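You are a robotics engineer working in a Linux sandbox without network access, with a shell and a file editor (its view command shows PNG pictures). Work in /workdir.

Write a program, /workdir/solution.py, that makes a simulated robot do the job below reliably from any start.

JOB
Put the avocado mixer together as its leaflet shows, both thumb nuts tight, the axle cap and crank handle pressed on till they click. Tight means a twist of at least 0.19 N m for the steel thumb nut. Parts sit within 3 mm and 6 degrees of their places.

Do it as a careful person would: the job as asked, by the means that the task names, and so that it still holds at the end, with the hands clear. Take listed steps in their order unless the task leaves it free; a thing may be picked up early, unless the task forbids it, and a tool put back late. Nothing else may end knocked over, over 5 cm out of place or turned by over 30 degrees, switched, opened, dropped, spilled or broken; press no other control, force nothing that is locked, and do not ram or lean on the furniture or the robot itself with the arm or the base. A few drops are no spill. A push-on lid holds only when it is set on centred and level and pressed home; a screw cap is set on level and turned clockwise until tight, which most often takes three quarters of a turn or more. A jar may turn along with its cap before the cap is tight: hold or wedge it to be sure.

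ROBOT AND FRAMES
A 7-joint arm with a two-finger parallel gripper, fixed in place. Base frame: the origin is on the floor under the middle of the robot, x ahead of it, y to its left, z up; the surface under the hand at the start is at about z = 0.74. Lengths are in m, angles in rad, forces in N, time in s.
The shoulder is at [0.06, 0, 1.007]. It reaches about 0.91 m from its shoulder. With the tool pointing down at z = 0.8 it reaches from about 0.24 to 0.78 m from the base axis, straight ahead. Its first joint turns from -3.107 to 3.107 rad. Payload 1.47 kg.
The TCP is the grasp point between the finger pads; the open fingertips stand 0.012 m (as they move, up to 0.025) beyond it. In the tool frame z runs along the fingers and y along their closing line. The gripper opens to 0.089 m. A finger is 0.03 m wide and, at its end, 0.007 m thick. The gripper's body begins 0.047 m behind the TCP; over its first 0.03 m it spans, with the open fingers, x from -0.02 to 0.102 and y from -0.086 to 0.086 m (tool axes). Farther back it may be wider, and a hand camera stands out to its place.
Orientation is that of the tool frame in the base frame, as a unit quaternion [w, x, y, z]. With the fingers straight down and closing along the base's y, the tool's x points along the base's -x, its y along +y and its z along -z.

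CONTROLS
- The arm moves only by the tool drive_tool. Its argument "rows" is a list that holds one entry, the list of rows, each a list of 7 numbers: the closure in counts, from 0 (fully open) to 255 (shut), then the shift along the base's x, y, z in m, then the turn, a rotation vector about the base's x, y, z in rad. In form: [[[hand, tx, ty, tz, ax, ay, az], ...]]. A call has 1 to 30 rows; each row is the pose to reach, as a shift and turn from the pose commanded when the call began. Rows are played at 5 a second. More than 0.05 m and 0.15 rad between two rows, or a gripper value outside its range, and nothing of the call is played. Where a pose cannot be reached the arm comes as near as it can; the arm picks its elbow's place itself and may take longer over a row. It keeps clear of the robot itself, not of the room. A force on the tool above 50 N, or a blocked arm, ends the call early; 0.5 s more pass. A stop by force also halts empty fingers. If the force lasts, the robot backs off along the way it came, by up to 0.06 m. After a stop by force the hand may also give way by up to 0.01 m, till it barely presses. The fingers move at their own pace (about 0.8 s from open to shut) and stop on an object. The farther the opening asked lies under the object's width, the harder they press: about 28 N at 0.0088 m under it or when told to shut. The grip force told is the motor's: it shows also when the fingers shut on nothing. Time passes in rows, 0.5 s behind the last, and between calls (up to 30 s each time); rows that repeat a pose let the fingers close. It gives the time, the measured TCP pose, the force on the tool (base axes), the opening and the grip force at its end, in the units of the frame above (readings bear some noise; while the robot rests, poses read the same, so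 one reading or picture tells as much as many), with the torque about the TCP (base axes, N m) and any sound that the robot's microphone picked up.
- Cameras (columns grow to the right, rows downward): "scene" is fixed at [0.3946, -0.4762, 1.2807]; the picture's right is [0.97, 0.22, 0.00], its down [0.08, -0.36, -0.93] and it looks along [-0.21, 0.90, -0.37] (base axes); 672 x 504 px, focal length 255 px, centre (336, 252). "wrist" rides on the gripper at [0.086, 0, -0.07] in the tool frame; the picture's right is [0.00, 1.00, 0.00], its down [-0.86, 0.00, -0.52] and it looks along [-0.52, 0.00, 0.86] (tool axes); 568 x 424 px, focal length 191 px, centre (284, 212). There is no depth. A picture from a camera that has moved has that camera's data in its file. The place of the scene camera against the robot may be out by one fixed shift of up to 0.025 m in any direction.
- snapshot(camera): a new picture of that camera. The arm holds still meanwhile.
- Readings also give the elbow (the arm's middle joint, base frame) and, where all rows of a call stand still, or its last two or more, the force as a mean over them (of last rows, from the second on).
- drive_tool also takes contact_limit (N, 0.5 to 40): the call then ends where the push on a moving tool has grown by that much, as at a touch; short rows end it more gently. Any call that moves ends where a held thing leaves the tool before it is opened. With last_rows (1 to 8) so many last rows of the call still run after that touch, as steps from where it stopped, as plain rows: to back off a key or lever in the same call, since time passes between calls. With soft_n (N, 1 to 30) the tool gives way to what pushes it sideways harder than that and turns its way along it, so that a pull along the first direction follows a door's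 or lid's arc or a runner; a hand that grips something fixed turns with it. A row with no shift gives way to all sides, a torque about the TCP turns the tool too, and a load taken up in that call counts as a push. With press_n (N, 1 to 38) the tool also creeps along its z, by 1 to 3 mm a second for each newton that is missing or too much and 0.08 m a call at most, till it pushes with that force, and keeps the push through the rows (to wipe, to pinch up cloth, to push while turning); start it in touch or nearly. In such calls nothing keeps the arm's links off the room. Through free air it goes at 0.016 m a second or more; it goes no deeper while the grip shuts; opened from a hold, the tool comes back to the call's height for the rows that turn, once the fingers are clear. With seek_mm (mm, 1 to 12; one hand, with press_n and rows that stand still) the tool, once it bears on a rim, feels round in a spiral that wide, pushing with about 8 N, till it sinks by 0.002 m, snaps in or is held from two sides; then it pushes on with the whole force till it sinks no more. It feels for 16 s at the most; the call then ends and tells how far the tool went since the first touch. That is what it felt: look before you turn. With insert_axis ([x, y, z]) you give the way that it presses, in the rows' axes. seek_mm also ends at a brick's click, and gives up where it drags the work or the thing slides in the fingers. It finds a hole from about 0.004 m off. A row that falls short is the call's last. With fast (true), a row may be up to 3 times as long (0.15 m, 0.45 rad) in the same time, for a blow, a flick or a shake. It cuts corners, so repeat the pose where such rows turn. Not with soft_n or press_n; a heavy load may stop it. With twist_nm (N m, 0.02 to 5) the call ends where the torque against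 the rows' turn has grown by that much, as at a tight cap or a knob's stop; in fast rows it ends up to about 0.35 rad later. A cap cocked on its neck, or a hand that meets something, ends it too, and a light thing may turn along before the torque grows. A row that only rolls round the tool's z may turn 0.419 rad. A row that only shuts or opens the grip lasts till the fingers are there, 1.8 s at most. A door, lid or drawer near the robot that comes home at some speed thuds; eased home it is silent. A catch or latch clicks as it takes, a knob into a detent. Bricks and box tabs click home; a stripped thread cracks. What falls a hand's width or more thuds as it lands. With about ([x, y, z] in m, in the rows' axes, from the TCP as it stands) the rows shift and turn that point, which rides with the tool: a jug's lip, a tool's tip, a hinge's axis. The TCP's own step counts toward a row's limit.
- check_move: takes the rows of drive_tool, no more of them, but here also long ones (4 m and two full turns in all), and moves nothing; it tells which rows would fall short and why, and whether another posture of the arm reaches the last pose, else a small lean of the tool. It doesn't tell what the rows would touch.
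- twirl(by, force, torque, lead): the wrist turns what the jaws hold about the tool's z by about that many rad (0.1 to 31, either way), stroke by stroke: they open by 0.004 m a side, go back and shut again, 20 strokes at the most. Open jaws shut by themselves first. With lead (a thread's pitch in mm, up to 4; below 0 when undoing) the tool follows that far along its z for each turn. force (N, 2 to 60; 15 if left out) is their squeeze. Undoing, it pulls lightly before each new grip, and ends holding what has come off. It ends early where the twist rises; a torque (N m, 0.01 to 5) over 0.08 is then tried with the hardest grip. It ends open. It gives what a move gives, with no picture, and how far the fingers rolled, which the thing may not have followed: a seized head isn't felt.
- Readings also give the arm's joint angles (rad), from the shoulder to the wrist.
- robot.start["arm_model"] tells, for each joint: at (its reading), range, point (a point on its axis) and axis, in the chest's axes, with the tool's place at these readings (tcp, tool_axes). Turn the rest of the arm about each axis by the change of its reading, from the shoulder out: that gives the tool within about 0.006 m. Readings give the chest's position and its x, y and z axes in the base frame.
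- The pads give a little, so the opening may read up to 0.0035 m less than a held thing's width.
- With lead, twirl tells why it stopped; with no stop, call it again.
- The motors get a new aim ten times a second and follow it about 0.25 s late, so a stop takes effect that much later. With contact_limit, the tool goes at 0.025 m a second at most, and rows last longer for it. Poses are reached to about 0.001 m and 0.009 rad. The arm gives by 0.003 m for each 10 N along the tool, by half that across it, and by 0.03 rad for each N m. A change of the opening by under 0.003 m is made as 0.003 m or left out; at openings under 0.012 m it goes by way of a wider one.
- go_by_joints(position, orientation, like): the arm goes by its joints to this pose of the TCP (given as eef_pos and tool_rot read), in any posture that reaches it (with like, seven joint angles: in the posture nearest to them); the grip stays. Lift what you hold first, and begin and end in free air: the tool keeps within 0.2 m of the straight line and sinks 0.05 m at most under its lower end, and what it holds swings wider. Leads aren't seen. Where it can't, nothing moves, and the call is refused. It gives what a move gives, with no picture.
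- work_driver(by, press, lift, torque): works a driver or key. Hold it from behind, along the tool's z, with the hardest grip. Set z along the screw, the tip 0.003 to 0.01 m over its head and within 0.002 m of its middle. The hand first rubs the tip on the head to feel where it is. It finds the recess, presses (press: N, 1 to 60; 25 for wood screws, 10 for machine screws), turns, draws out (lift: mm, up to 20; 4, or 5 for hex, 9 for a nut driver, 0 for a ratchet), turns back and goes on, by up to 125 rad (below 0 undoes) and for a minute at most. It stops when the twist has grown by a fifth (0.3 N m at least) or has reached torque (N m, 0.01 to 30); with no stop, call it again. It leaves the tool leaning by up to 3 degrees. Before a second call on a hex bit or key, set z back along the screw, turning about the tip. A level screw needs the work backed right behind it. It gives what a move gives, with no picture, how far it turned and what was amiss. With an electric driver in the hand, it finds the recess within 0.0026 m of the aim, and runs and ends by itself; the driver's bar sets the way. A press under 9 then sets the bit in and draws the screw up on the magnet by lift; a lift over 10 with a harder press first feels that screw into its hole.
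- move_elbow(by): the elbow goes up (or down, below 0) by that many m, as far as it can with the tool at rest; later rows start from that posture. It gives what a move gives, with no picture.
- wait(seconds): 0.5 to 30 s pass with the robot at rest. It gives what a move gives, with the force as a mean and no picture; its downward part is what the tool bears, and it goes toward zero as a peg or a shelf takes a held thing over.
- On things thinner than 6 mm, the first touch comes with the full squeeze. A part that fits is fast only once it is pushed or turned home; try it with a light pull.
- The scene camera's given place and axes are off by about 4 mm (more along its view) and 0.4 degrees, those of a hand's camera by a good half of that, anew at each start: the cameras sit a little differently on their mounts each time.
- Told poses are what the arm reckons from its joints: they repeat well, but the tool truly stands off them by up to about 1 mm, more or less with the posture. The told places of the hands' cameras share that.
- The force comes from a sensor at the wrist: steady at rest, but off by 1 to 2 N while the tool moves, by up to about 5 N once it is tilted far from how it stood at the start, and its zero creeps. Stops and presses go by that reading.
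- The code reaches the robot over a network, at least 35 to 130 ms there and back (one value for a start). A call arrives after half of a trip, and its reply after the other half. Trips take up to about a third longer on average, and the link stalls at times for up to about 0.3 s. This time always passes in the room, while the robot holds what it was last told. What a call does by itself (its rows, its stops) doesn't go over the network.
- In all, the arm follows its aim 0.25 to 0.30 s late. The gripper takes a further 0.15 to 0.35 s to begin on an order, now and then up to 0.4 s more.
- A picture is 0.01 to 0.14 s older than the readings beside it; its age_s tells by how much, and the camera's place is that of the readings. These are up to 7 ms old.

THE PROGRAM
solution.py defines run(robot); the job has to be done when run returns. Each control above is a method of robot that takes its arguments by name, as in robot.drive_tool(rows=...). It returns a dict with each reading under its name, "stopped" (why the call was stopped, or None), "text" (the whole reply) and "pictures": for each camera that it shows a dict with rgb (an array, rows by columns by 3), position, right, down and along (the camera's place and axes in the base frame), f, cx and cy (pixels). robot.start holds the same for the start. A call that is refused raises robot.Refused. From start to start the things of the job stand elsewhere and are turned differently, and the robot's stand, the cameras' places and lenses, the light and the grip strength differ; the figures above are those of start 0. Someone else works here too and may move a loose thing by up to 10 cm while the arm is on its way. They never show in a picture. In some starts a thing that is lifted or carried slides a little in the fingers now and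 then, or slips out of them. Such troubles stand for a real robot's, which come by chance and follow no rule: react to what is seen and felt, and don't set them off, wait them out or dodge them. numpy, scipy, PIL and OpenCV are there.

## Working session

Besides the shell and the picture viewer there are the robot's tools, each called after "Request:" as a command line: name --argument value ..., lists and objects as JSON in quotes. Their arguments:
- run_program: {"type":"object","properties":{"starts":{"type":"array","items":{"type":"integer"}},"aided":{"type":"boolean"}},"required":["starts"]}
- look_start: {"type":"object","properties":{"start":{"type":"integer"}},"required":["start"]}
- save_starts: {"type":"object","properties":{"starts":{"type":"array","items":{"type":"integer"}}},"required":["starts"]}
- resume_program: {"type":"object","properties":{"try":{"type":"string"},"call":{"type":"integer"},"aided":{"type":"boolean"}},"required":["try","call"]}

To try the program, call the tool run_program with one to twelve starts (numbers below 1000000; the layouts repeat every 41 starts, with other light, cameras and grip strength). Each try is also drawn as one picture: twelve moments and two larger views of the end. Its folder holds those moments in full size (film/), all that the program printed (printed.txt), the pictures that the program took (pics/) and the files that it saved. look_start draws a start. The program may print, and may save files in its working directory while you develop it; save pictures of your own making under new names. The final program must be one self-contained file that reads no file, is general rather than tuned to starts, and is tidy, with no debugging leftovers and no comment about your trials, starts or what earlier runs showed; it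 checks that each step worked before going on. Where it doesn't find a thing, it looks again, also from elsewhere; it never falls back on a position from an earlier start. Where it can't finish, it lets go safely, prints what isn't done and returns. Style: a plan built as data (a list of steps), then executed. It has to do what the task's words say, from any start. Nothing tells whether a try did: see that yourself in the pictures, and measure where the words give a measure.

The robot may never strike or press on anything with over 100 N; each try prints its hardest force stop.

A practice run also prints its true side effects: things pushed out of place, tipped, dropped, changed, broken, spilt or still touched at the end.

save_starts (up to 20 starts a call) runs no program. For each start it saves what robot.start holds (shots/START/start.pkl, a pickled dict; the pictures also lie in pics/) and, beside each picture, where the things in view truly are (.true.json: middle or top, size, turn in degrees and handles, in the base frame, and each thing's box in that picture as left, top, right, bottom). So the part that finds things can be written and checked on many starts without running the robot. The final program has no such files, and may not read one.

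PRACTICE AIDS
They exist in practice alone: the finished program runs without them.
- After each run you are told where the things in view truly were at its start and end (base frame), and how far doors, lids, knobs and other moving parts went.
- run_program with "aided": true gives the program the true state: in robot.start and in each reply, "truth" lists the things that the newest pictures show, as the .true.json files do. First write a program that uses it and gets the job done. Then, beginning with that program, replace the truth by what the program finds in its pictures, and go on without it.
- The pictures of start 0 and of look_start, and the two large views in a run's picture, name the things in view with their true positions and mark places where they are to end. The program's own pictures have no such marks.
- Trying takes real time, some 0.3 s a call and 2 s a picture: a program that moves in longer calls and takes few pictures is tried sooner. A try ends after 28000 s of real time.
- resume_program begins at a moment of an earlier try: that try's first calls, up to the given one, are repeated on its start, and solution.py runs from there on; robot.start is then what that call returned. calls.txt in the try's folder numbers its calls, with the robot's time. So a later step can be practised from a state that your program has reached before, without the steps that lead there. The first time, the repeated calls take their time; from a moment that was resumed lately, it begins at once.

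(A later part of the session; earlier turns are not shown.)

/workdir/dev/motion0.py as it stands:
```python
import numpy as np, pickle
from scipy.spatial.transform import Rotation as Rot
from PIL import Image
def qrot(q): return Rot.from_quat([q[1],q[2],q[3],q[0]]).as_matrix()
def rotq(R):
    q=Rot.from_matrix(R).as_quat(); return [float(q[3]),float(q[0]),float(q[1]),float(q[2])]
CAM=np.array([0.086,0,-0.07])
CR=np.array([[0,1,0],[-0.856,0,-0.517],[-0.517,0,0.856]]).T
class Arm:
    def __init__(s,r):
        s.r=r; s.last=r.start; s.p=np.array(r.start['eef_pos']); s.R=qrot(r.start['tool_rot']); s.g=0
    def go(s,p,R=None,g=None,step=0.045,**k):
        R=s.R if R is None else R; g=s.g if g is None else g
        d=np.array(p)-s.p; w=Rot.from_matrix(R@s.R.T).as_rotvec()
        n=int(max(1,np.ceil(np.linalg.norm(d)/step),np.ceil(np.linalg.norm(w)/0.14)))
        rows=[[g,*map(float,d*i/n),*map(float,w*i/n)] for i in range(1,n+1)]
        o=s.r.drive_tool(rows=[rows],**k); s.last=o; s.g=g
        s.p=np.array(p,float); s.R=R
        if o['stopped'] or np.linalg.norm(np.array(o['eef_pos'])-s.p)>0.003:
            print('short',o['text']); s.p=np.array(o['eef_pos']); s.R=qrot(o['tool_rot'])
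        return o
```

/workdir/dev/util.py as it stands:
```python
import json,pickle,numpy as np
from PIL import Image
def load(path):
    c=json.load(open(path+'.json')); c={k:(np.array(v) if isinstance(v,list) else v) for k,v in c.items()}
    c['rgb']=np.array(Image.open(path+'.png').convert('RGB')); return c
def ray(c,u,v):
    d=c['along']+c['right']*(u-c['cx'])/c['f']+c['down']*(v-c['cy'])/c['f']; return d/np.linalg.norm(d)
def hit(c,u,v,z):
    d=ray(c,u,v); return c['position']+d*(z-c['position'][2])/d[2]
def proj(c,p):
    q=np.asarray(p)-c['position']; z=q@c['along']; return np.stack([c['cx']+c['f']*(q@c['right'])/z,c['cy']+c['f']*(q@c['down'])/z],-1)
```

View /tmp/a.png

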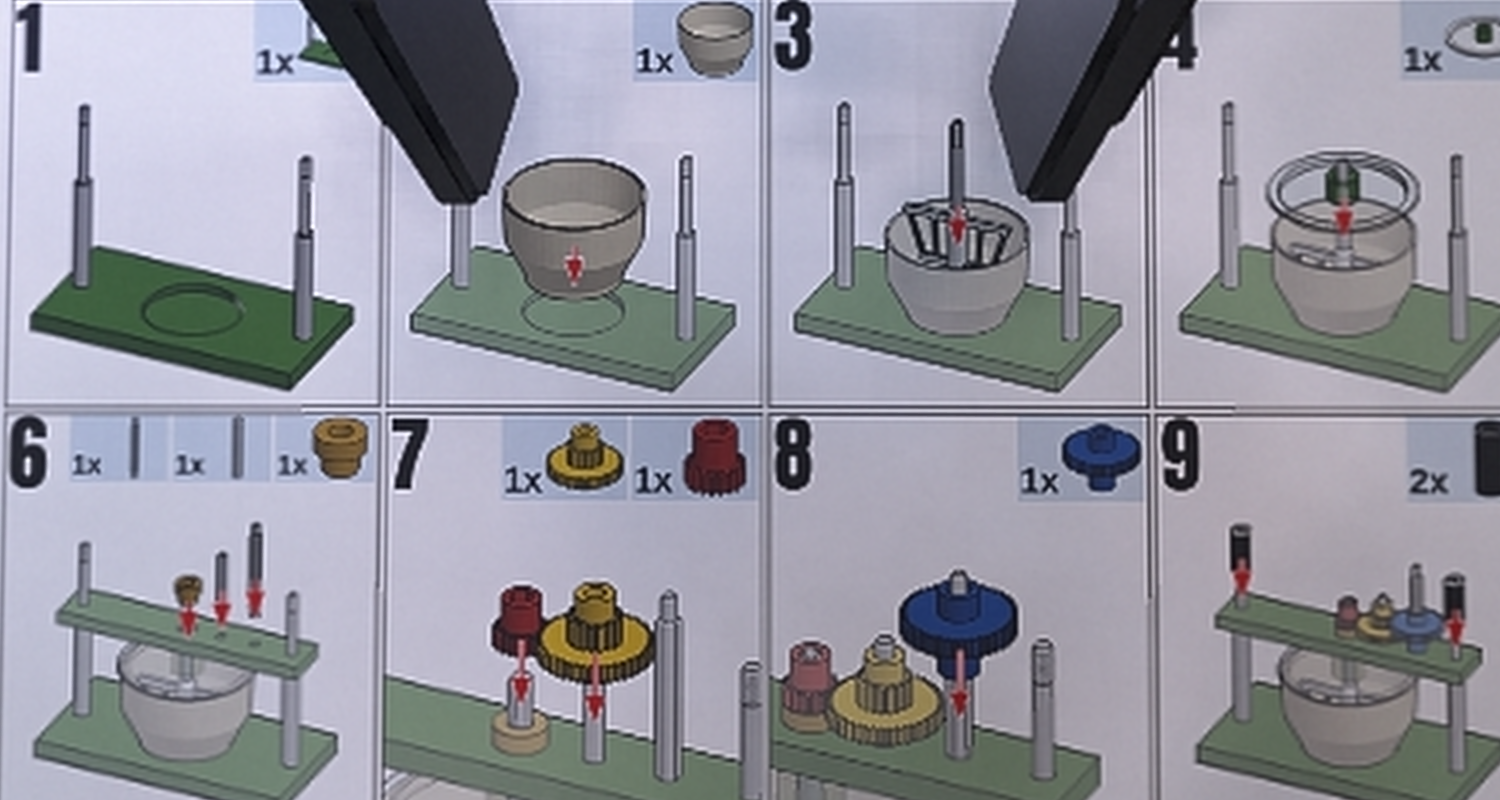

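View /tmp/b.png

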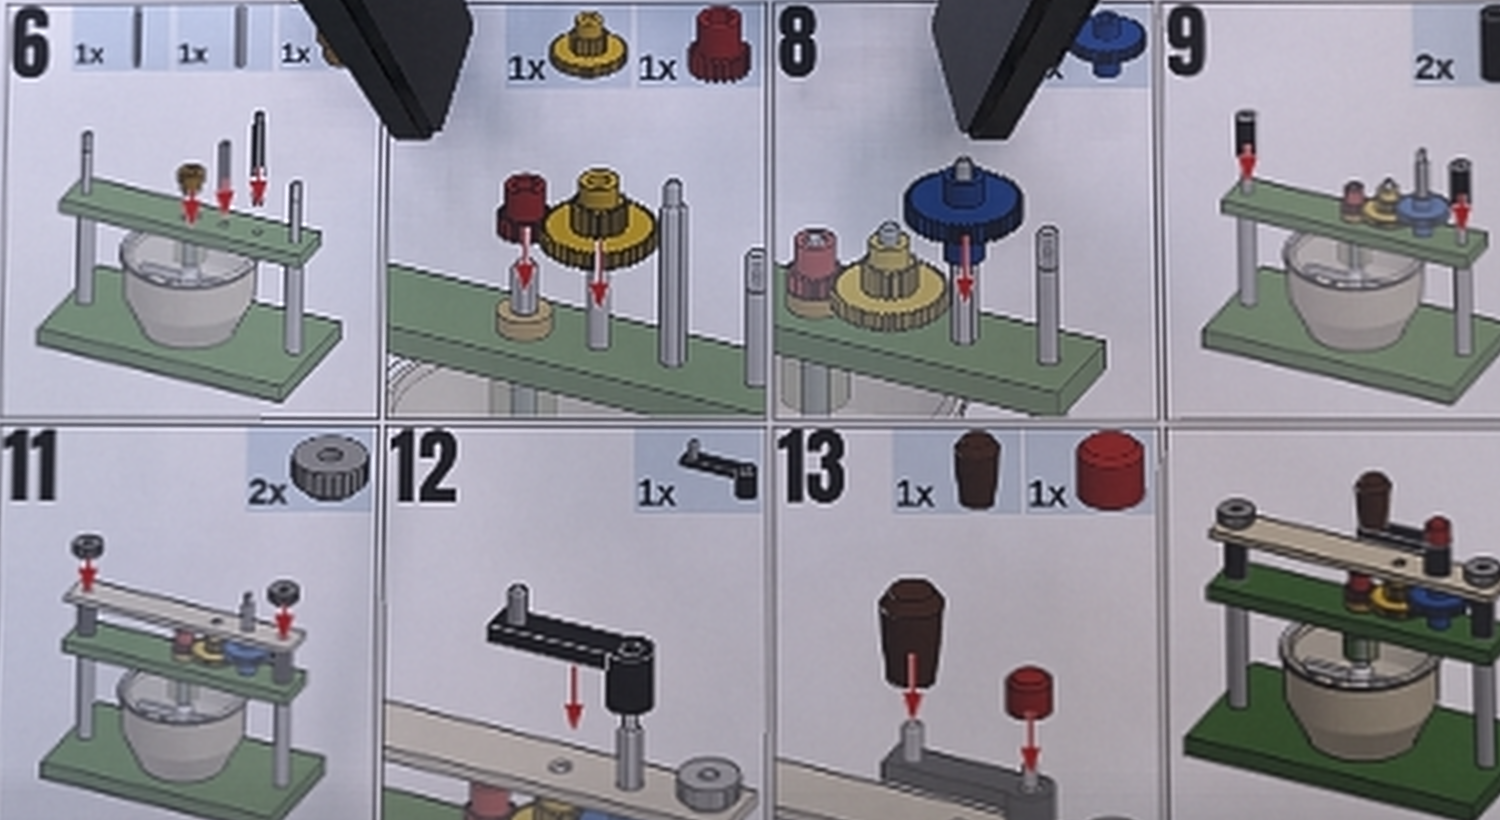

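View /tmp/c.png

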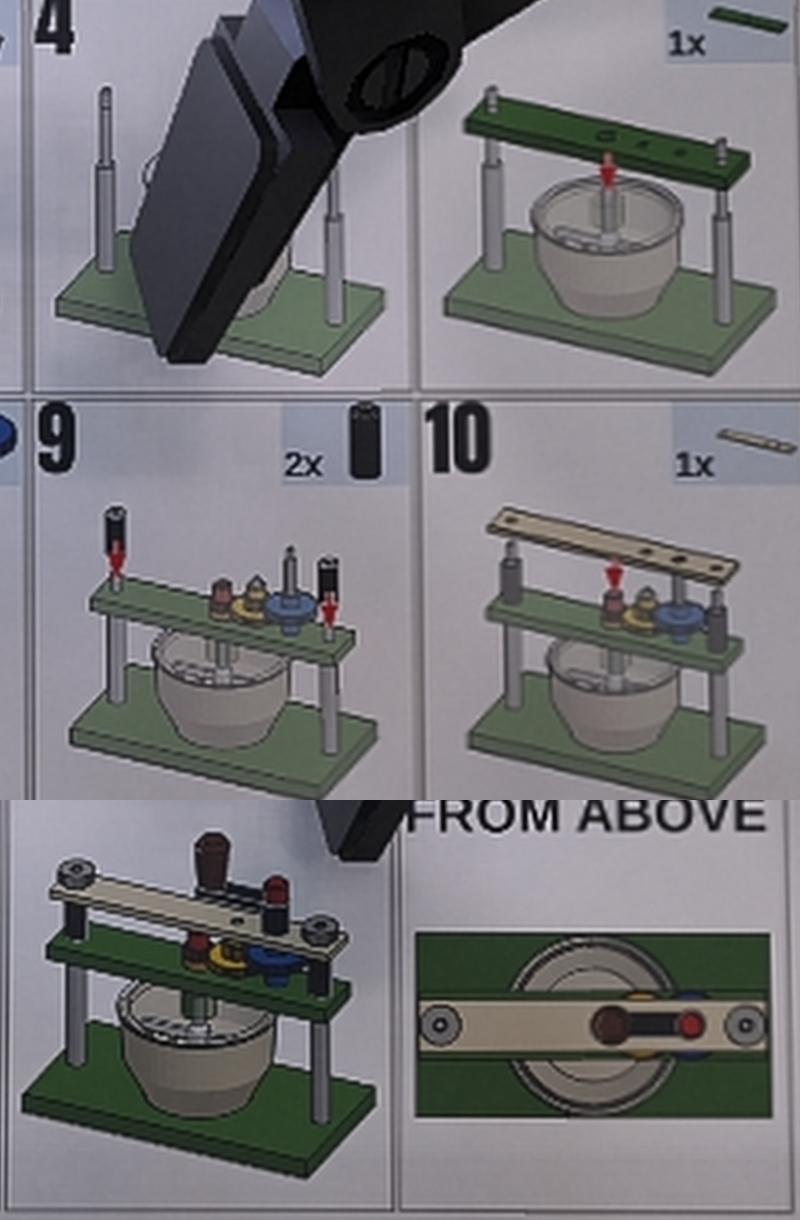

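```bash
cd /workdir; python3 -c "
import json,pickle,numpy as np,collections
A=collections.defaultdict(list)
for s in range(20):
    T={}
    for c in ['scene','wrist']:
        for t in json.load(open(f'shots/{s}/pics/000_{c}.true.json'))['things']:
            T[(t['name'],tuple(t['centre']))]=t
    for t in T.values(): A[t['name']].append((s,t))
for n,L in A.items():
    r=[np.hypot(t['centre'][0]-.06,t['centre'][1]) for s,t in L]
    print(n,len(L),'r %.2f..%.2f'%(min(r),max(r)),dict(collections.Counter((t['tilt'],t['centre'][2]) for s,t in L)))
    base=collections.Counter((t['tilt'],t['centre'][2]) for s,t in L).most_common(1)[0][0]
    print('     odd:',[(s,t['tilt']) for s,t in L if (t['tilt'],t['centre'][2])!=base])
for n in ['mixer stand']:
    print([(s,t['centre'][:2],t['yaw']) for s,t in A[n]])
print([(s,t['yaw']) for s,t in A['gear deck']]);print([(s,t['yaw']) for s,t in A['top plate']])
"
cat dev/motion0.py - > solution.py <<'E'
def RZ(yaw):
    x=-np.array([np.cos(yaw),np.sin(yaw),0]); z=np.array([0,0,-1.]); return np.array([x,np.cross(z,x),z]).T
def run(robot):
    a=Arm(robot)
    P=[(0.477,0.007,.84),(0.549,0.071,.82),(0.613,0.09,.83),(0.568,0.172,.85),(0.45,0.17,.87),(0.546,0.288,.86),(0.352,0.108,.82),(0.249,0.202,.81),(0.164,0.292,.82),(0.33,0.25,.83),(0.3,0.32,.83),(-0.043,0.499,.82),(0.108,0.57,.92),(0.3,0.689,.86),(0.415,0.445,.95)]
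    for x,y,z in P:
        yaw=np.arctan2(y,x-.06)+0.3
        R=RZ(yaw)
        p=np.array([x,y,z])+0.05*np.array([np.cos(yaw),np.sin(yaw),0])
        if (x,y)==(0.546,0.288): R=RZ(-0.3); p=np.array([x+.03,y-.03,z])
        a.go([*a.p[:2],0.97]); a.go([*p[:2],0.97],R); a.go(p)
        o=robot.snapshot(camera='wrist')
        print([ (t['name'],t['centre'],t['size'],t['yaw'],t['tilt']) for t in o['truth'] if t['name'] in ('axle cap','crank handle','small gear')])
    a.go(a.p+[0,0,0.15])
E
```

```text
mixer stand 20 r 0.53..0.73 {(0, 0.831): 20}
     odd: []
mixer bowl 20 r 0.62..0.80 {(0, 0.778): 20}
     odd: []
splash guard 20 r 0.53..0.77 {(0, 0.751): 20}
     odd: []
mashing paddle 20 r 0.45..0.65 {(0, 0.82): 20}
     odd: []
gear deck 20 r 0.29..0.56 {(0, 0.761): 17, (5, 0.756): 1, (0, 0.746): 2}
     odd: [(1, 5), (4, 0), (8, 0)]
top plate 20 r 0.34..0.48 {(0, 0.758): 20}
     odd: []
short axle 19 r 0.40..0.58 {(0, 0.772): 19}
     odd: []
crank axle 20 r 0.42..0.64 {(0, 0.791): 20}
     odd: []
brass bushing 20 r 0.27..0.83 {(0, 0.749): 20}
     odd: []
double gear 20 r 0.31..0.69 {(0, 0.758): 16, (46, 0.762): 1, (0, 0.768): 2, (3, 0.759): 1}
     odd: [(3, 46), (4, 0), (7, 3), (10, 0)]
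drive gear 20 r 0.25..0.70 {(0, 0.758): 17, (54, 0.757): 1, (0, 0.768): 2}
     odd: [(2, 54), (4, 0), (6, 0)]
spacer sleeve 40 r 0.28..0.79 {(0, 0.759): 40}
     odd: []
crank arm 20 r 0.31..0.74 {(19, 0.755): 15, (90, 0.749): 3, (28, 0.759): 1, (19, 0.765): 1}
     odd: [(2, 90), (5, 90), (8, 90), (11, 28), (19, 19)]
steel thumb nut 23 r 0.35..0.83 {(0, 0.747): 23}
     odd: []
small gear 18 r 0.30..0.71 {(0, 0.75): 15, (0, 0.76): 2, (97, 0.749): 1}
     odd: [(4, 0), (9, 0), (11, 97)]
[(0, [0.415, 0.445], -59.0), (1, [0.644, 0.439], -97.0), (2, [0.46, 0.435], -46.0), (3, [0.403, 0.417], -45.0), (4, [0.596, 0.408], -129.0), (5, [0.504, 0.396], -127.0), (6, [0.485, 0.412], -47.0), (7, [0.531, 0.373], -45.0), (8, [0.516, 0.315], -47.0), (9, [0.415, 0.411], -48.0), (10, [0.552, 0.486], -46.0), (11, [0.582, 0.463], -162.0), (12, [0.462, 0.34], -48.0), (13, [0.62, 0.442], -134.0), (14, [0.434, 0.446], -47.0), (15, [0.556, 0.307], -54.0), (16, [0.064, 0.594], 78.0), (17, [0.579, 0.346], -58.0), (18, [0.469, 0.417], -45.0), (19, [0.469, 0.369], -53.0)]
[(0, -46.0), (1, -36.0), (2, -41.0), (3, -50.0), (4, 139.0), (5, -50.0), (6, -43.0), (7, -48.0), (8, -47.0), (9, -45.0), (10, -30.0), (11, -44.0), (12, -45.0), (13, -39.0), (14, -53.0), (15, -38.0), (16, -3.0), (17, -47.0), (18, -44.0), (19, -49.0)]
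[(0, -46.0), (1, -56.0), (2, -41.0), (3, -50.0), (4, -43.0), (5, -50.0), (6, -43.0), (7, -48.0), (8, -42.0), (9, -45.0), (10, -30.0), (11, -44.0), (12, -45.0), (13, -39.0), (14, -53.0), (15, -38.0), (16, -3.0), (17, -47.0), (18, -44.0), (19, -49.0)]
```

Request:
run_program --starts '[0]' --aided true

```text
start 0: the program ran to its end; ended at 63 s after 61 calls; force stops 0; side effects: none; picture: runs/005_start0/film.png
truly, at the start (base frame, m): mixer stand middle [0.415, 0.445, 0.831], turned -59.0 degrees; mixer bowl middle [0.3, 0.689, 0.778], turned 84.0 degrees; splash guard middle [0.546, 0.288, 0.751], turned -46.0 degrees; mashing paddle middle [0.108, 0.57, 0.82], turned -39.0 degrees; gear deck middle [0.331, 0.338, 0.761], turned -46.0 degrees; top plate middle [0.277, 0.287, 0.758], turned -46.0 degrees; short axle middle [0.444, 0.193, 0.772], turned -69.0 degrees; crank axle middle [0.462, 0.149, 0.791], turned -69.0 degrees; brass bushing middle [0.477, 0.007, 0.749], turned -86.0 degrees; double gear middle [0.164, 0.292, 0.758], turned -137.0 degrees; drive gear middle [0.352, 0.108, 0.758], turned 41.0 degrees; spacer sleeve middle [0.452, 0.055, 0.759], turned -12.0 degrees; spacer sleeve middle [0.568, 0.172, 0.759], turned 130.0 degrees; crank arm middle [-0.043, 0.499, 0.755], turned -127.0 degrees; steel thumb nut middle [0.667, 0.169, 0.747], turned -121.0 degrees; steel thumb nut middle [0.549, 0.071, 0.747], turned -136.0 degrees
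truly, at the end (base frame, m): mixer stand middle [0.415, 0.445, 0.831], turned -59.0 degrees; mixer bowl middle [0.3, 0.689, 0.778], turned 84.0 degrees; splash guard middle [0.546, 0.288, 0.751], turned -46.0 degrees; mashing paddle middle [0.108, 0.57, 0.82], turned -39.0 degrees; gear deck middle [0.331, 0.338, 0.761], turned -46.0 degrees; top plate middle [0.277, 0.287, 0.758], turned -46.0 degrees; short axle middle [0.444, 0.193, 0.772], turned -69.0 degrees; crank axle middle [0.462, 0.149, 0.791], turned -69.0 degrees; brass bushing middle [0.477, 0.007, 0.749], turned -86.0 degrees; small gear middle [0.175, 0.646, 0.75], turned 175.0 degrees; double gear middle [0.164, 0.292, 0.758], turned -137.0 degrees; drive gear middle [0.352, 0.108, 0.758], turned 41.0 degrees; spacer sleeve middle [0.452, 0.055, 0.759], turned -12.0 degrees; spacer sleeve middle [0.568, 0.172, 0.759], turned 130.0 degrees; crank arm middle [-0.043, 0.499, 0.755], turned -127.0 degrees; steel thumb nut middle [0.667, 0.169, 0.747], turned -121.0 degrees
short time_s: 57.9
eef_pos: [0.1052, 0.4661, 0.9698]
tool_rot: [-0.01, 0.747, -0.664, -0.005]
wrist_force: [0.1, 0.1, 0.3]
ft_torque: [-0.03, 0.01, 0.0]
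gripper_width: 0.0888
gripper_force: 0.1
joint angles: [3.063, -0.356, -1.456, 2.046, -0.396, 1.147, -3.053]
elbow: [0.1599, 0.0439, 1.284]
out of reach, approached as far as the arm can: row 1 (row 1: joint 1, 7 at its end (1 is at the shoulder); short by 0.043 m and 0.0 rad)
joints allow a turn about the tool's z of: [6.283, 0.0]
chest position: [-0.0, -0.0, 1.0072]
chest axes: [[1.0, 0.0, 0.0], [0.0, 1.0, 0.0], [0.0, 0.0, 1.0]]
[('small gear', [0.175, 0.646, 0.75], [0.019, 0.019, 0.021], 175.0, 0)]
short time_s: 60.5
eef_pos: [0.166, 0.4688, 0.9698]
tool_rot: [-0.007, 0.716, -0.698, -0.007]
wrist_force: [0.0, 0.2, -0.3]
ft_torque: [-0.04, 0.0, -0.01]
gripper_width: 0.0888
gripper_force: 0.0
joint angles: [3.058, -0.405, -1.553, 1.993, -0.44, 1.173, -3.058]
elbow: [0.179, 0.043, 1.277]
out of reach, approached as far as the arm can: row 2 (row 2: joint 1, 7 at its end (1 is at the shoulder); short by 0.021 m and 0.035 rad)
joints allow a turn about the tool's z of: [6.283, 0.0]
chest position: [-0.0, -0.0, 1.0072]
chest axes: [[1.0, 0.0, 0.0], [0.0, 1.0, 0.0], [0.0, 0.0, 1.0]]
short time_s: 61.4
eef_pos: [0.2004, 0.4694, 0.9684]
tool_rot: [-0.007, 0.715, -0.699, -0.008]
wrist_force: [0.1, 0.0, 0.5]
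ft_torque: [0.0, 0.01, -0.01]
gripper_width: 0.0888
gripper_force: 0.0
joint angles: [3.063, -0.501, -1.581, 1.951, -0.534, 1.213, -3.06]
elbow: [0.2049, 0.0409, 1.264]
out of reach, approached as far as the arm can: row 1 (row 1: joint 1, 7 at its end (1 is at the shoulder); short by 0.012 m and 0.0 rad)
joints allow a turn about the tool's z of: [6.109, 0.0]
chest position: [-0.0, -0.0, 1.0072]
chest axes: [[1.0, 0.0, 0.0], [0.0, 1.0, 0.0], [0.0, 0.0, 1.0]]
[('small gear', [0.175, 0.646, 0.75], [0.019, 0.019, 0.021], 175.0, 0)]
short time_s: 63.0
eef_pos: [0.1986, 0.4684, 1.0823]
tool_rot: [-0.01, 0.716, -0.698, -0.011]
wrist_force: [-0.3, 0.1, -0.3]
ft_torque: [-0.01, -0.05, -0.01]
gripper_width: 0.0888
gripper_force: 0.0
joint angles: [3.061, -0.531, -1.414, 1.676, -0.527, 1.529, -3.06]
elbow: [0.2049, 0.04, 1.2639]
out of reach, approached as far as the arm can: row 4 (row 4: joint 1, 7 at its end (1 is at the shoulder); short by 0.036 m and 0.0 rad)
joints allow a turn about the tool's z of: [6.283, 0.0]
chest position: [-0.0, -0.0, 1.0072]
chest axes: [[1.0, 0.0, 0.0], [0.0, 1.0, 0.0], [0.0, 0.0, 1.0]]
```

```bash
cd /workdir/dev; cat >> util.py <<'E'
def sheet(ims,cols,out='/tmp/a.png'):
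    ims=[Image.fromarray(i) if isinstance(i,np.ndarray) else i for i in ims]
    w=max(i.size[0] for i in ims);h=max(i.size[1] for i in ims)
    W=Image.new('RGB',(w*cols,h*((len(ims)+cols-1)//cols)))
    for k,i in enumerate(ims): W.paste(i,(w*(k%cols),h*(k//cols)))
    W.save(out)
def zoom(c,p,half,size=400):
    u,v=proj(c,p); return Image.fromarray(c['rgb']).transform((size,size),Image.EXTENT,(u-half,v-half,u+half,v+half),Image.BICUBIC)
E
grep -v "^[a-z]" ../runs/005_start0/printed.txt | sort | uniq -c; grep -c short ../runs/005_start0/printed.txt; python3 -c "
from util import *
import glob
fs=sorted(glob.glob('../runs/005_start0/pics/*wrist.png'))[1:]
sheet([Image.open(f).crop((84,0,484,300)) for f in fs],4)
"
```

```text
      5 [('small gear', [0.175, 0.646, 0.75], [0.019, 0.019, 0.021], 175.0, 0)]
     10 []
18
```

View /tmp/a.png

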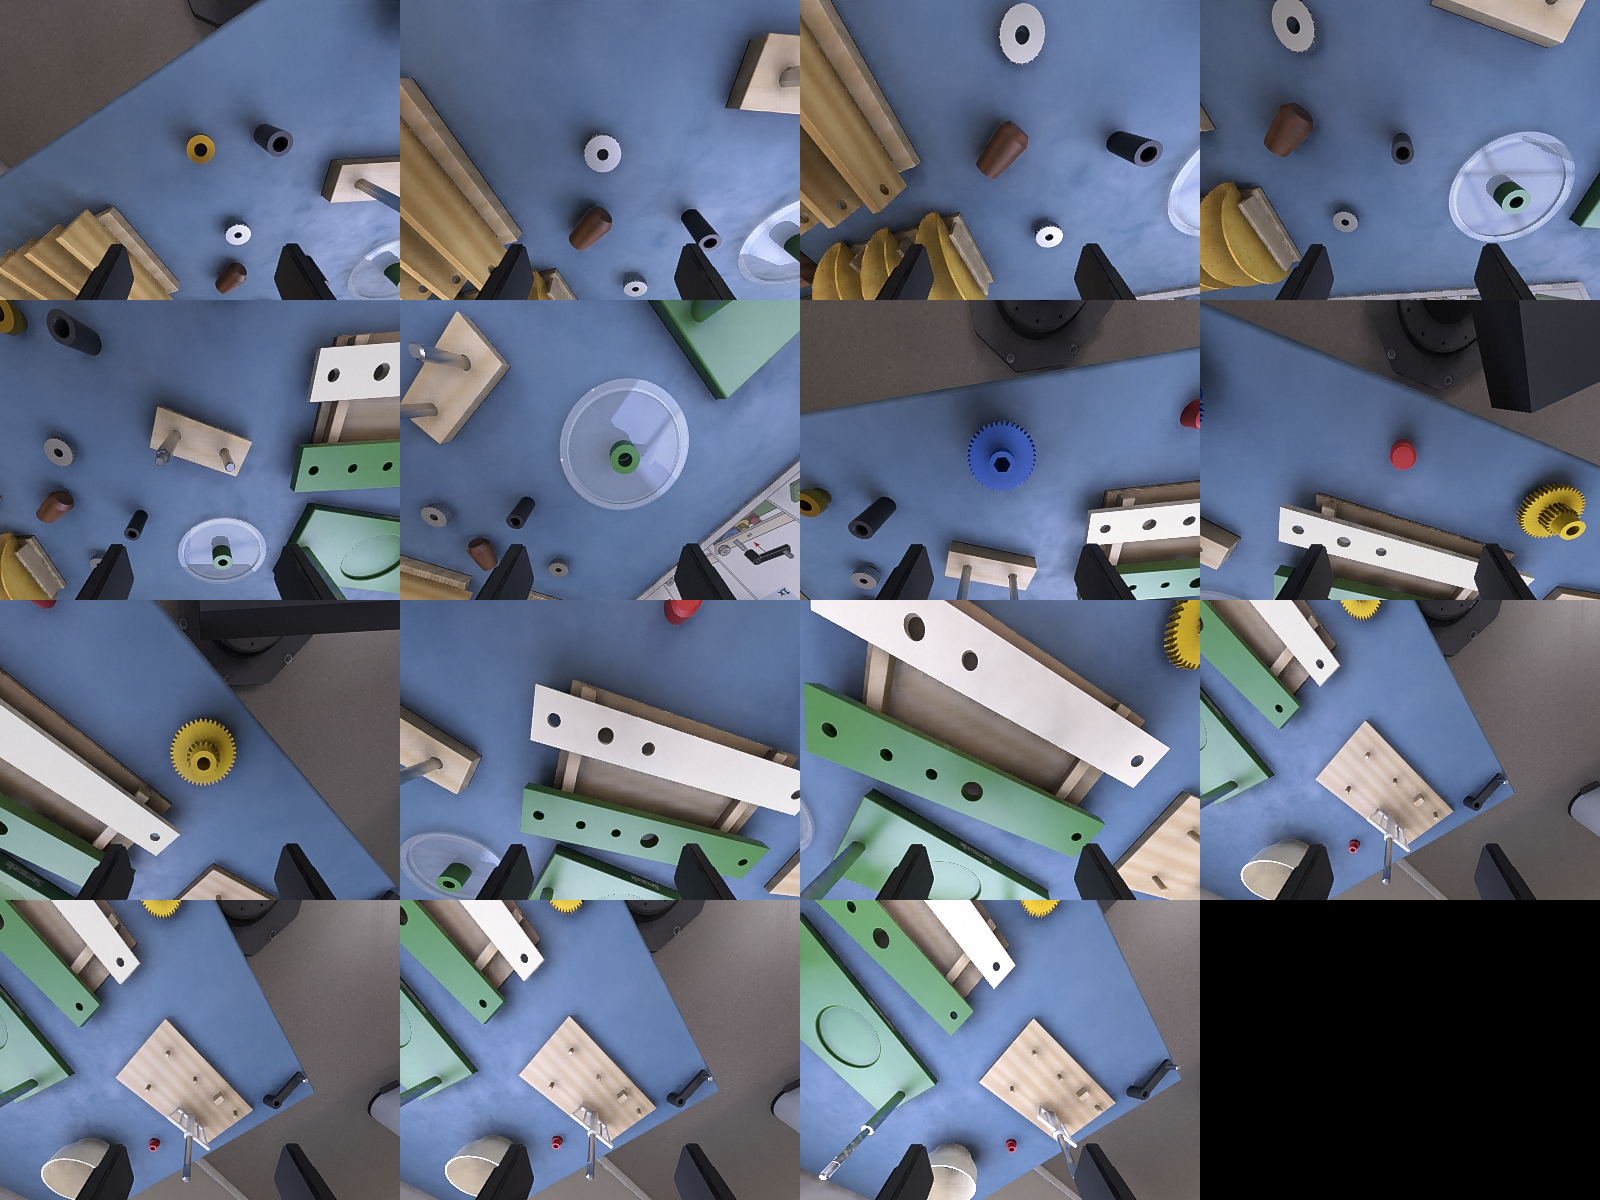

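```bash
cd /workdir
cat > dev/m1.py <<'E'
import numpy as np, pickle
from scipy.spatial.transform import Rotation as Rot
UP=np.array([0,0,1.])
def qrot(q): return Rot.from_quat([q[1],q[2],q[3],q[0]]).as_matrix()
def rotq(R):
    q=Rot.from_matrix(R).as_quat(); return [float(q[3]),float(q[0]),float(q[1]),float(q[2])]
def rv(v): return Rot.from_rotvec(v).as_matrix()
def wrap(a): return (a+np.pi)%(2*np.pi)-np.pi
def hd(a): return np.array([np.cos(a),np.sin(a),0])
def down(psi,pitch=0):
    x=hd(psi); return np.array([x,np.cross(-UP,x),-UP]).T@rv([0,pitch,0])
def az(p): return np.arctan2(p[1],p[0]-.06)
class Arm:
    def __init__(s,r):
        s.r=r; s.g=0; s.take(r.start)
    def take(s,o):
        s.o=o; s.p=np.array(o['eef_pos']); s.R=qrot(o['tool_rot']); s.q=np.array(o['joint angles'])
        return o
    def drive(s,poses,g=None,**k):
        s.g=s.g if g is None else g
        for i in range(0,len(poses),30):
            rows=[[s.g,*map(float,p-s.p),*map(float,Rot.from_matrix(R@s.R.T).as_rotvec())] for p,R in poses[i:i+30]]
            o=s.take(s.r.drive_tool(rows=[rows],**k))
            if o['stopped'] or 'short by' in o['text']: print('STOP',o['stopped'],[l for l in o['text'].split('\n') if 'short' in l]); break
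        return o
    def go(s,p,R=None,g=None,step=0.045,**k):
        R=s.R if R is None else R; p=np.array(p,float)
        d=p-s.p; w=Rot.from_matrix(R@s.R.T).as_rotvec()
        n=int(max(1,np.ceil(np.linalg.norm(d)/step),np.ceil(np.linalg.norm(w)/0.14)))
        return s.drive([(s.p+d*i/n,rv(w*i/n)@s.R) for i in range(1,n+1)],g,**k)
    def travel(s,p,psi,pitch=0):
        p=np.array(p,float); psi0=np.arctan2(-s.R[0,1],s.R[1,1]); psi0=np.arctan2(s.R[0,1],-s.R[1,1])
        W0=Rot.from_matrix(down(psi0).T@s.R).as_rotvec(); W1=np.array([0,pitch,0])
        rel0=-s.q[6]+wrap(psi0-az(s.p)+s.q[6]); rel1=wrap(psi-az(p))
        a0,a1=az(s.p),az(p); r0,r1=np.hypot(s.p[0]-.06,s.p[1]),np.hypot(p[0]-.06,p[1])
        def f(t):
            a=a0+(a1-a0)*t; P=np.array([.06,0,s.p[2]+(p[2]-s.p[2])*t])+hd(a)*(r0+(r1-r0)*t)
            return P,down(a+rel0+(rel1-rel0)*t)@rv(W0+(W1-W0)*t)
        n=int(max(1,np.ceil((abs(a1-a0)*max(r0,r1)+abs(r1-r0)+abs(p[2]-s.p[2]))/.048),np.ceil((abs(a1-a0+rel1-rel0)+np.linalg.norm(W1-W0))/.14)))
        return s.drive([f(i/n) for i in range(1,n+1)])
    def err(s,p,R): return np.round((s.p-p)*1000,1),np.round(Rot.from_matrix(s.R@R.T).as_rotvec()*1000,0)
E
cat dev/m1.py - > solution.py <<'E'
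def run(robot):
    a=Arm(robot)
    a.travel([0.42,0.15,1.0],az(np.array([.42,.15]))+2.0); print(a.q)
    a.take(robot.move_elbow(by=0.3)); print(a.q,a.o['elbow'])
    P=[((0.477,0.007),.785,(1.3,-2.6,-1.3)),((0.613,0.09),.785,(2.6,-1.6)),((0.453,0.171),.86,(2.6,0.0,1.3,-1.3)),((0.352,0.108),.80,(1.3,-1.3)),((0.249,0.202),.78,(0,1.3)),((0.164,0.292),.80,(0,1.3)),((-0.043,0.499),.79,(-2.6,1.3,0,-1.3)),((0.108,0.57),.91,(-2.6,1.3,0,-1.3)),((0.175,0.646),.785,(1.5,0)),((0.3,0.66),.85,(2.6,-1.3,1.3)),((0.415,0.445),.94,(2.6,-1.5,0,1.5))]
    for (x,y),z,rels in P:
        p=np.array([x,y,z])
        if a.p[2]<.94: a.go([*a.p[:2],0.95])
        for i,rel in enumerate(rels):
            psi=az(p)+rel; q=p-0.02*hd(psi)
            if a.p[2]<.94: a.go([*a.p[:2],0.95])
            a.travel([*q[:2],0.95],psi); a.go(q,down(psi)); e=a.err(q,down(psi)); a.go(q,down(psi)); e2=a.err(q,down(psi))
            print(x,y,rel,*e,*e2,a.q.round(2),a.o['wrist_force'])
            o=robot.snapshot(camera='wrist')
    a.go(a.p+[0,0,0.1])
    p=a.p.copy();R=a.R.copy()
    for d in ([.0005,0,0],[.0005,0,0],[.0005,0,0],[-.0005,0,0],[-.0005,0,0],[-.0005,0,0],[0,.0005,0],[0,.0005,0],[0,-.0005,0],[0,-.0005,0],[0,0,.0005],[0,0,-.0005],[0,0,-.0005],[.002,0,0],[-.002,0,0]):
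        a.go(a.p+d); print(d,*a.err(p,R))
    for g in (0,50,100,150,200,230,255):
        a.go(a.p,g=g); print(g,a.o['gripper_width'],a.o['gripper_force'],a.o['time_s']); robot.snapshot(camera='wrist')
E
```

```text
(no output)
```

Request:
run_program --starts '[0]'

```text
start 0: the program ran to its end; ended at 271 s after 192 calls; force stops 0; side effects: none; picture: runs/006_start0/film.png
truly, at the start (base frame, m): mixer stand middle [0.415, 0.445, 0.831], turned -59.0 degrees; mixer bowl middle [0.3, 0.689, 0.778], turned 84.0 degrees; splash guard middle [0.546, 0.288, 0.751], turned -46.0 degrees; mashing paddle middle [0.108, 0.57, 0.82], turned -39.0 degrees; gear deck middle [0.331, 0.338, 0.761], turned -46.0 degrees; top plate middle [0.277, 0.287, 0.758], turned -46.0 degrees; short axle middle [0.444, 0.193, 0.772], turned -69.0 degrees; crank axle middle [0.462, 0.149, 0.791], turned -69.0 degrees; brass bushing middle [0.477, 0.007, 0.749], turned -86.0 degrees; double gear middle [0.164, 0.292, 0.758], turned -137.0 degrees; drive gear middle [0.352, 0.108, 0.758], turned 41.0 degrees; spacer sleeve middle [0.452, 0.055, 0.759], turned -12.0 degrees; spacer sleeve middle [0.568, 0.172, 0.759], turned 130.0 degrees; crank arm middle [-0.043, 0.499, 0.755], turned -127.0 degrees; steel thumb nut middle [0.667, 0.169, 0.747], turned -121.0 degrees; steel thumb nut middle [0.549, 0.071, 0.747], turned -136.0 degrees
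truly, at the end (base frame, m): mixer stand middle [0.415, 0.445, 0.831], turned -59.0 degrees; mixer bowl middle [0.3, 0.689, 0.778], turned 84.0 degrees; splash guard middle [0.546, 0.288, 0.751], turned -46.0 degrees; mashing paddle middle [0.108, 0.57, 0.82], turned -39.0 degrees; gear deck middle [0.331, 0.338, 0.761], turned -46.0 degrees; top plate middle [0.277, 0.287, 0.758], turned -46.0 degrees; short axle middle [0.444, 0.193, 0.772], turned -69.0 degrees; crank axle middle [0.462, 0.149, 0.791], turned -69.0 degrees; brass bushing middle [0.477, 0.007, 0.749], turned -86.0 degrees; double gear middle [0.164, 0.292, 0.758], turned -137.0 degrees; drive gear middle [0.352, 0.108, 0.758], turned 41.0 degrees; spacer sleeve middle [0.453, 0.055, 0.759], turned -10.0 degrees; spacer sleeve middle [0.568, 0.172, 0.759], turned 130.0 degrees; crank arm middle [-0.043, 0.499, 0.755], turned -127.0 degrees; steel thumb nut middle [0.667, 0.169, 0.747], turned -121.0 degrees; steel thumb nut middle [0.549, 0.071, 0.747], turned -136.0 degrees
.48  1.72 -0.21  1.06  1.47] [0.3, -0.2, 0.2]
0.175 0.646 1.5 [-0.5 -0.5 -1.6] [-0. -4. -4.] [-0.2  0.3  0.7] [ 1. -4.  4.] [ 0.91  0.98  0.7   1.31 -0.65  1.09 -1.2 ] [0.3, 0.4, 0.4]
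0.175 0.646 0 [ 0.4 -0.3  0.9] [ 3. -0. -1.] [ 0.2 -0.1  0.5] [ 3. -0.  2.] [ 1.01  0.85  0.52  1.45 -0.47  0.97  0.26] [0.3, -0.3, 0.1]
STOP None ['out of reach, approached as far as the arm can: row 14 (row 14: the arm is stretched; short by 0.008 m and 0.122 rad)']
STOP None ['out of reach, approached as far as the arm can: row 1 (row 1: the arm is stretched; short by 0.003 m and 0.0 rad)']
0.3 0.66 2.6 [-0.3 -1.5 -1.1] [ 1.  3. -2.] [-0.1 -1.6 -0.8] [ 1.  3. -3.] [ 1.1   1.28  0.54  0.4  -0.52  1.52 -2.51] [0.2, 0.4, 0.0]
STOP None ['out of reach, approached as far as the arm can: row 1 (row 1: the arm is stretched; short by 0.021 m and 0.0 rad)']
0.3 0.66 -1.3 [0.6 0.5 1.6] [ 4. -2. -0.] [-0.6 -0.5 -1.6] [-2.  8. -0.] [ 1.22  0.98  0.05  0.91 -0.04  1.26  1.34] [0.3, 0.1, 0.3]
0.3 0.66 1.3 [0.2 2.6 2. ] [ 0.  0. -4.] [ 0.1 -1.5 -1.8] [-2.  1.  4.] [ 1.19  0.97  0.01  0.93 -0.01  1.25 -1.33] [0.1, 0.2, 0.2]
0.415 0.445 2.6 [-0.6  0.8  0. ] [-4. -3. -4.] [ 0.2 -0.1 -0.2] [ 6. -1.  6.] [ 0.76  0.41  0.14  1.58 -0.06  1.15 -2.59] [0.0, -0.1, -0.1]
0.415 0.445 -1.5 [-0.4 -0.  -0.8] [ 0.  0. -0.] [0.4 0.3 0.6] [ 0.  0. -0.] [ 1.27  0.38 -0.4   1.66  0.16  1.14  1.43] [-0.3, 0.1, -0.2]
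0.415 0.445 0 [-0.6 -0.3  0.8] [ 4. -0.  0.] [ 0.7  0.5 -0.6] [-5. -3.  0.] [ 1.11  0.3  -0.24  1.75  0.07  1.1  -0.05] [0.1, 0.4, -0.3]
0.415 0.445 1.5 [-0.8  0.3  0.2] [-1. -2. -3.] [ 0.5 -0.6 -1. ] [-2.  1. -3.] [ 0.93  0.35 -0.08  1.67  0.03  1.13 -1.55] [0.2, -0.2, 0.5]
[0.0005, 0, 0] [ 0.4 -0.1 -0.8] [-2.  1. -3.]
[0.0005, 0, 0] [ 0.3  0.2 -0.7] [-2.  1. -3.]
[0.0005, 0, 0] [ 1.4  0.6 -0.6] [-2.  1. -3.]
[-0.0005, 0, 0] [ 1.3  0.6 -0.6] [-2.  1. -3.]
[-0.0005, 0, 0] [ 0.1  0.3 -0.8] [-2.  1. -3.]
[-0.0005, 0, 0] [ 0.2  0.3 -0.7] [-2.  1. -3.]
[0, 0.0005, 0] [ 0.1  1.3 -0.6] [-2.  1. -3.]
[0, 0.0005, 0] [ 0.2  1.1 -0.8] [-2.  1. -3.]
[0, -0.0005, 0] [ 0.2  1.1 -0.7] [-2.  1. -3.]
[0, -0.0005, 0] [ 0.1  0.5 -0.7] [-4.  1. -3.]
[0, 0, 0.0005] [ 0.3  0.4 -0.5] [-2.  1. -3.]
[0, 0, -0.0005] [ 0.3  0.4 -0.5] [-2.  1. -3.]
[0, 0, -0.0005] [ 0.3  0.4 -0.5] [-2.  1. -3.]
[0.002, 0, 0] [ 1.7  0.8 -1.4] [-2.  1. -3.]
[-0.002, 0, 0] [ 0.1  0.3 -0.7] [-2.  1. -3.]
0 0.0888 0.0 262.3
50 0.0721 0.0 263.7
100 0.054 0.1 265.0
150 0.0367 0.1 266.5
200 0.0189 0.1 267.9
230 0.0081 0.1 269.2
255 0.0 22.4 270.6
```

```bash
cd /workdir/dev; cut -c1-150 ../runs/006_start0/printed.txt | head -28; tail -5 ../runs/006_start0/calls.txt | cut -c1-200; python3 -c "
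from util import *
import glob
fs=sorted(glob.glob('../runs/006_start0/pics/*wrist.png'))[1:]
print(len(fs),[f.split('/')[-1][:3] for f in fs])
C=[load(f[:-4]) for f in fs]
for c in C[-7:]: print(c['position'],c['along'],c['right'])
Z=[]
for i in (0,1,2): Z.append(zoom(C[i],(0.477,0.007,.749),40))
Z.append(zoom(C[1],(0.452,0.055,.759),50))
for i in (3,4): Z.append(zoom(C[i],(0.613,0.09,.752),50))
Z.append(zoom(C[3],(0.549,0.071,.747),40))
Z.append(zoom(C[4],(0.549,0.071,.747),40))
for i in (5,6,7,8): Z.append(zoom(C[i],(0.453,0.171,.79),70))
for i in (9,10): Z.append(zoom(C[i],(0.352,0.108,.758),55))
for i in (13,14): Z.append(zoom(C[i],(0.164,0.292,.758),55))
sheet(Z,4)
"
```

```text
[ 1.517 -0.539 -0.939  2.218 -0.447  1.292 -1.609]
[ 0.939 -0.33  -0.485  2.239 -0.162  1.201 -1.861] [0.05, -0.0549, 1.2991]
0.477 0.007 1.3 [ 0.4 -0.5 -0.3] [-7.  2. -1.] [-0.2  0.6 -0.2] [ 3. -8.  0.] [ 0.59  0.18 -0.6   2.46  0.22  0.53 -1.51] [-0.6, 0.2, 0.2]
0.477 0.007 -2.6 [0.6 0.  2.7] [ 9. -2.  5.] [ 0.9 -0.4 -0.1] [2. 1. 1.] [ 0.35  0.22 -0.31  2.37  0.13  0.56  2.52] [1.1, -0.2, 5.1]
0.477 0.007 -1.3 [ 0.8 -0.5  0.7] [-5.  4. -1.] [-0.6  1.1 -0.6] [ 3. -2. -1.] [ 0.41  0.16 -0.34  2.46  0.11  0.52  1.27] [-0.2, 0.3, 0.5]
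0.613 0.09 2.6 [ 0.8 -0.2  0.5] [-1. -4. -2.] [-1.  -0.5 -0.3] [-1. -4. -2.] [ 0.3   0.59 -0.18  1.78  0.14  0.78 -2.7 ] [0.1, -0.1, -0.2]
0.613 0.09 -1.6 [-0.6 -0.6  0.6] [ 2. -1.  2.] [ 0.7 -0.2  0.1] [-7. -5.  2.] [ 0.8   0.67 -0.68  1.83  0.55  0.83  1.28] [0.0, -0.5, 0.2]
0.453 0.171 2.6 [ 1.   0.2 -0.4] [ 2. -0.  1.] [-0.3  0.   1. ] [ 2. -2.  1.] [ 0.72  0.07 -0.34  2.29  0.04  0.78 -2.65] [0.0, 0.1, 0.1]
0.453 0.171 0.0 [-0.4 -0.1  0.5] [-5.  3.  2.] [ 0.2 -0.4  0.4] [4. 3. 2.] [ 0.52 -0.04 -0.11  2.42  0.    0.76 -0.  ] [-0.3, -0.2, 0.2]
0.453 0.171 1.3 [-0.7 -0.8 -0.9] [ 0. -3. -2.] [0.6 0.9 1. ] [ 0. -6.  0.] [ 0.63  0.   -0.27  2.37  0.    0.76 -1.34] [0.1, -0.2, 0.1]
0.453 0.171 -1.3 [-0.   0.6 -0.2] [-1. -2.  7.] [-0.2  0.5  0.4] [-3. -1. -4.] [ 0.46  0.    0.    2.37 -0.    0.77  1.35] [-0.1, -0.2, 0.2]
0.352 0.108 1.3 [-0.1 -0.5  0.2] [-4.  4. -3.] [-0.2  0.5  0.2] [ 7. -4. -3.] [ 0.85 -0.25 -0.62  2.82 -0.27  0.53 -1.17] [-0.2, -0.3, 0.2]
0.352 0.108 -1.3 [-0.7 -0.   0.4] [4. 3. 1.] [0.3 0.1 0.1] [-4.  0.  1.] [ 0.28 -0.2   0.16  2.82  0.06  0.53  1.32] [0.5, 0.2, 0.2]
0.249 0.202 0 [0.9 0.6 0.6] [ 3. -3. -4.] [-1.2  0.  -0.7] [-1.  6. -4.] [ 0.84 -0.3  -0.03  3.   -0.    0.45  0.01] [0.1, 0.2, 0.0]
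0.249 0.202 1.3 [-0.1 -0.3 -0.4] [-3.  2.  2.] [-0.1 -0.2 -0.2] [0. 0. 1.] [ 1.17 -0.27 -0.5   2.94 -0.29  0.46 -1.17] [-0.3, -0.1, -0.1]
0.164 0.292 0 [-0.2 -0.4  0.3] [4. 5. 1.] [ 0.8  0.4 -0.5] [-6.  1.  1.] [ 1.11 -0.26  0.13  2.87  0.06  0.53 -0.05] [0.3, 0.0, -0.3]
0.164 0.292 1.3 [0.2 0.  0.6] [ 1.  2. -7.] [-0.1  0.5  0.3] [ 2. -1.  2.] [ 1.39 -0.22 -0.24  2.82 -0.1   0.52 -1.29] [0.0, 0.0, 0.2]
-0.043 0.499 -2.6 [-0.1 -0.5  0.1] [3. 3. 2.] [-0.  -0.3  0.5] [3. 3. 2.] [ 1.5   0.45  0.31  2.01 -0.2   0.7   2.76] [0.3, -0.2, -0.1]
-0.043 0.499 1.3 [ 0.2  0.8 -0.5] [-2.  0. -3.] [ 0.3 -1.2 -0.1] [ 0.  0. -5.] [ 1.18  0.45  0.57  2.09 -0.37  0.7  -1.07] [0.1, -0.3, 0.1]
-0.043 0.499 0 [-0.1  0.5  0.9] [-4. -2.  5.] [-0.  -0.7 -1. ] [ 3.  0. -4.] [ 1.26  0.39  0.52  2.16 -0.31  0.66  0.22] [-0.1, -0.4, 0.5]
-0.043 0.499 -1.3 [ 0.6 -0.8 -0.2] [-1.  6.  4.] [-0.   0.2  0. ] [ 1. -4.  4.] [ 1.34  0.43  0.48  2.09 -0.32  0.69  1.56] [-0.1, 0.0, 0.0]
0.108 0.57 -2.6 [0.4 0.3 0.2] [-3. -8.  3.] [ 0.1 -0.1  0.3] [5. 4. 3.] [ 1.28  0.46  0.28  1.61 -0.13  1.08  2.7 ] [-0.1, 0.1, 0.0]
0.108 0.57 1.3 [ 0.4 -0.6  0.1] [-6. -1.  3.] [0.3 0.4 0.2] [2. 2. 1.] [ 0.74  0.52  0.86  1.7  -0.43  1.12 -1.05] [0.0, 0.0, 0.2]
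0.108 0.57 0 [ 0.5 -0.2 -0.7] [2. 4. 3.] [ 0.2 -0.3  0.3] [-5. -7.  3.] [ 0.91  0.4   0.66  1.78 -0.29  1.06  0.19] [0.3, 0.2, -0.1]
0.108 0.57 -1.3 [-1.2 -0.6 -0.2] [-0.  2. 10.] [0.6 0.  0.1] [-0.  2. -3.] [ 1.11  0.41  0.48  1.72 -0.21  1.06  1.47] [0.3, -0.2, 0.2]
0.175 0.646 1.5 [-0.5 -0.5 -1.6] [-0. -4. -4.] [-0.2  0.3  0.7] [ 1. -4.  4.] [ 0.91  0.98  0.7   1.31 -0.65  1.09 -1.2 ] [0.3, 0.4, 0.4]
0.175 0.646 0 [ 0.4 -0.3  0.9] [ 3. -0. -1.] [ 0.2 -0.1  0.5] [ 3. -0.  2.] [ 1.01  0.85  0.52  1.45 -0.47  0.97  0.26] [0.3, -0.3, 0.1]
STOP None ['out of reach, approached as far as the arm can: row 14 (row 14: the arm is stretched; short by 0.008 m and 0.122 rad)']
188 268.0 s snapshot
189 269.2 s drive_tool
190 269.3 s snapshot
191 270.6 s drive_tool
192 270.7 s snapshot
39 ['007', '013', '019', '025', '032', '040', '046', '052', '058', '064', '070', '076', '082', '088', '094', '100', '106', '112', '117', '123', '129', '134', '140', '146', '152', '157', '163', '169', '174', '180', '184', '189', '208', '211', '213', '215', '217', '219', '221']
[0.3677 0.4886 1.1101] [ 0.3794 -0.3492 -0.8568] [ 6.77e-01  7.36e-01 -2.00e-04]
[0.3677 0.4886 1.1101] [ 0.3794 -0.3492 -0.8568] [ 6.77e-01  7.36e-01 -2.00e-04]
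[0.3677 0.4886 1.1101] [ 0.3794 -0.3492 -0.8568] [ 6.77e-01  7.36e-01 -2.00e-04]
[0.3677 0.4886 1.1101] [ 0.3794 -0.3492 -0.8568] [ 6.77e-01  7.36e-01 -2.00e-04]
[0.3677 0.4886 1.1101] [ 0.3794 -0.3492 -0.8568] [ 6.77e-01  7.36e-01 -2.00e-04]
[0.3677 0.4886 1.1101] [ 0.3794 -0.3492 -0.8568] [ 6.77e-01  7.36e-01 -2.00e-04]
[0.3677 0.4886 1.1101] [ 0.3794 -0.3492 -0.8568] [ 6.77e-01  7.36e-01 -2.00e-04]
```

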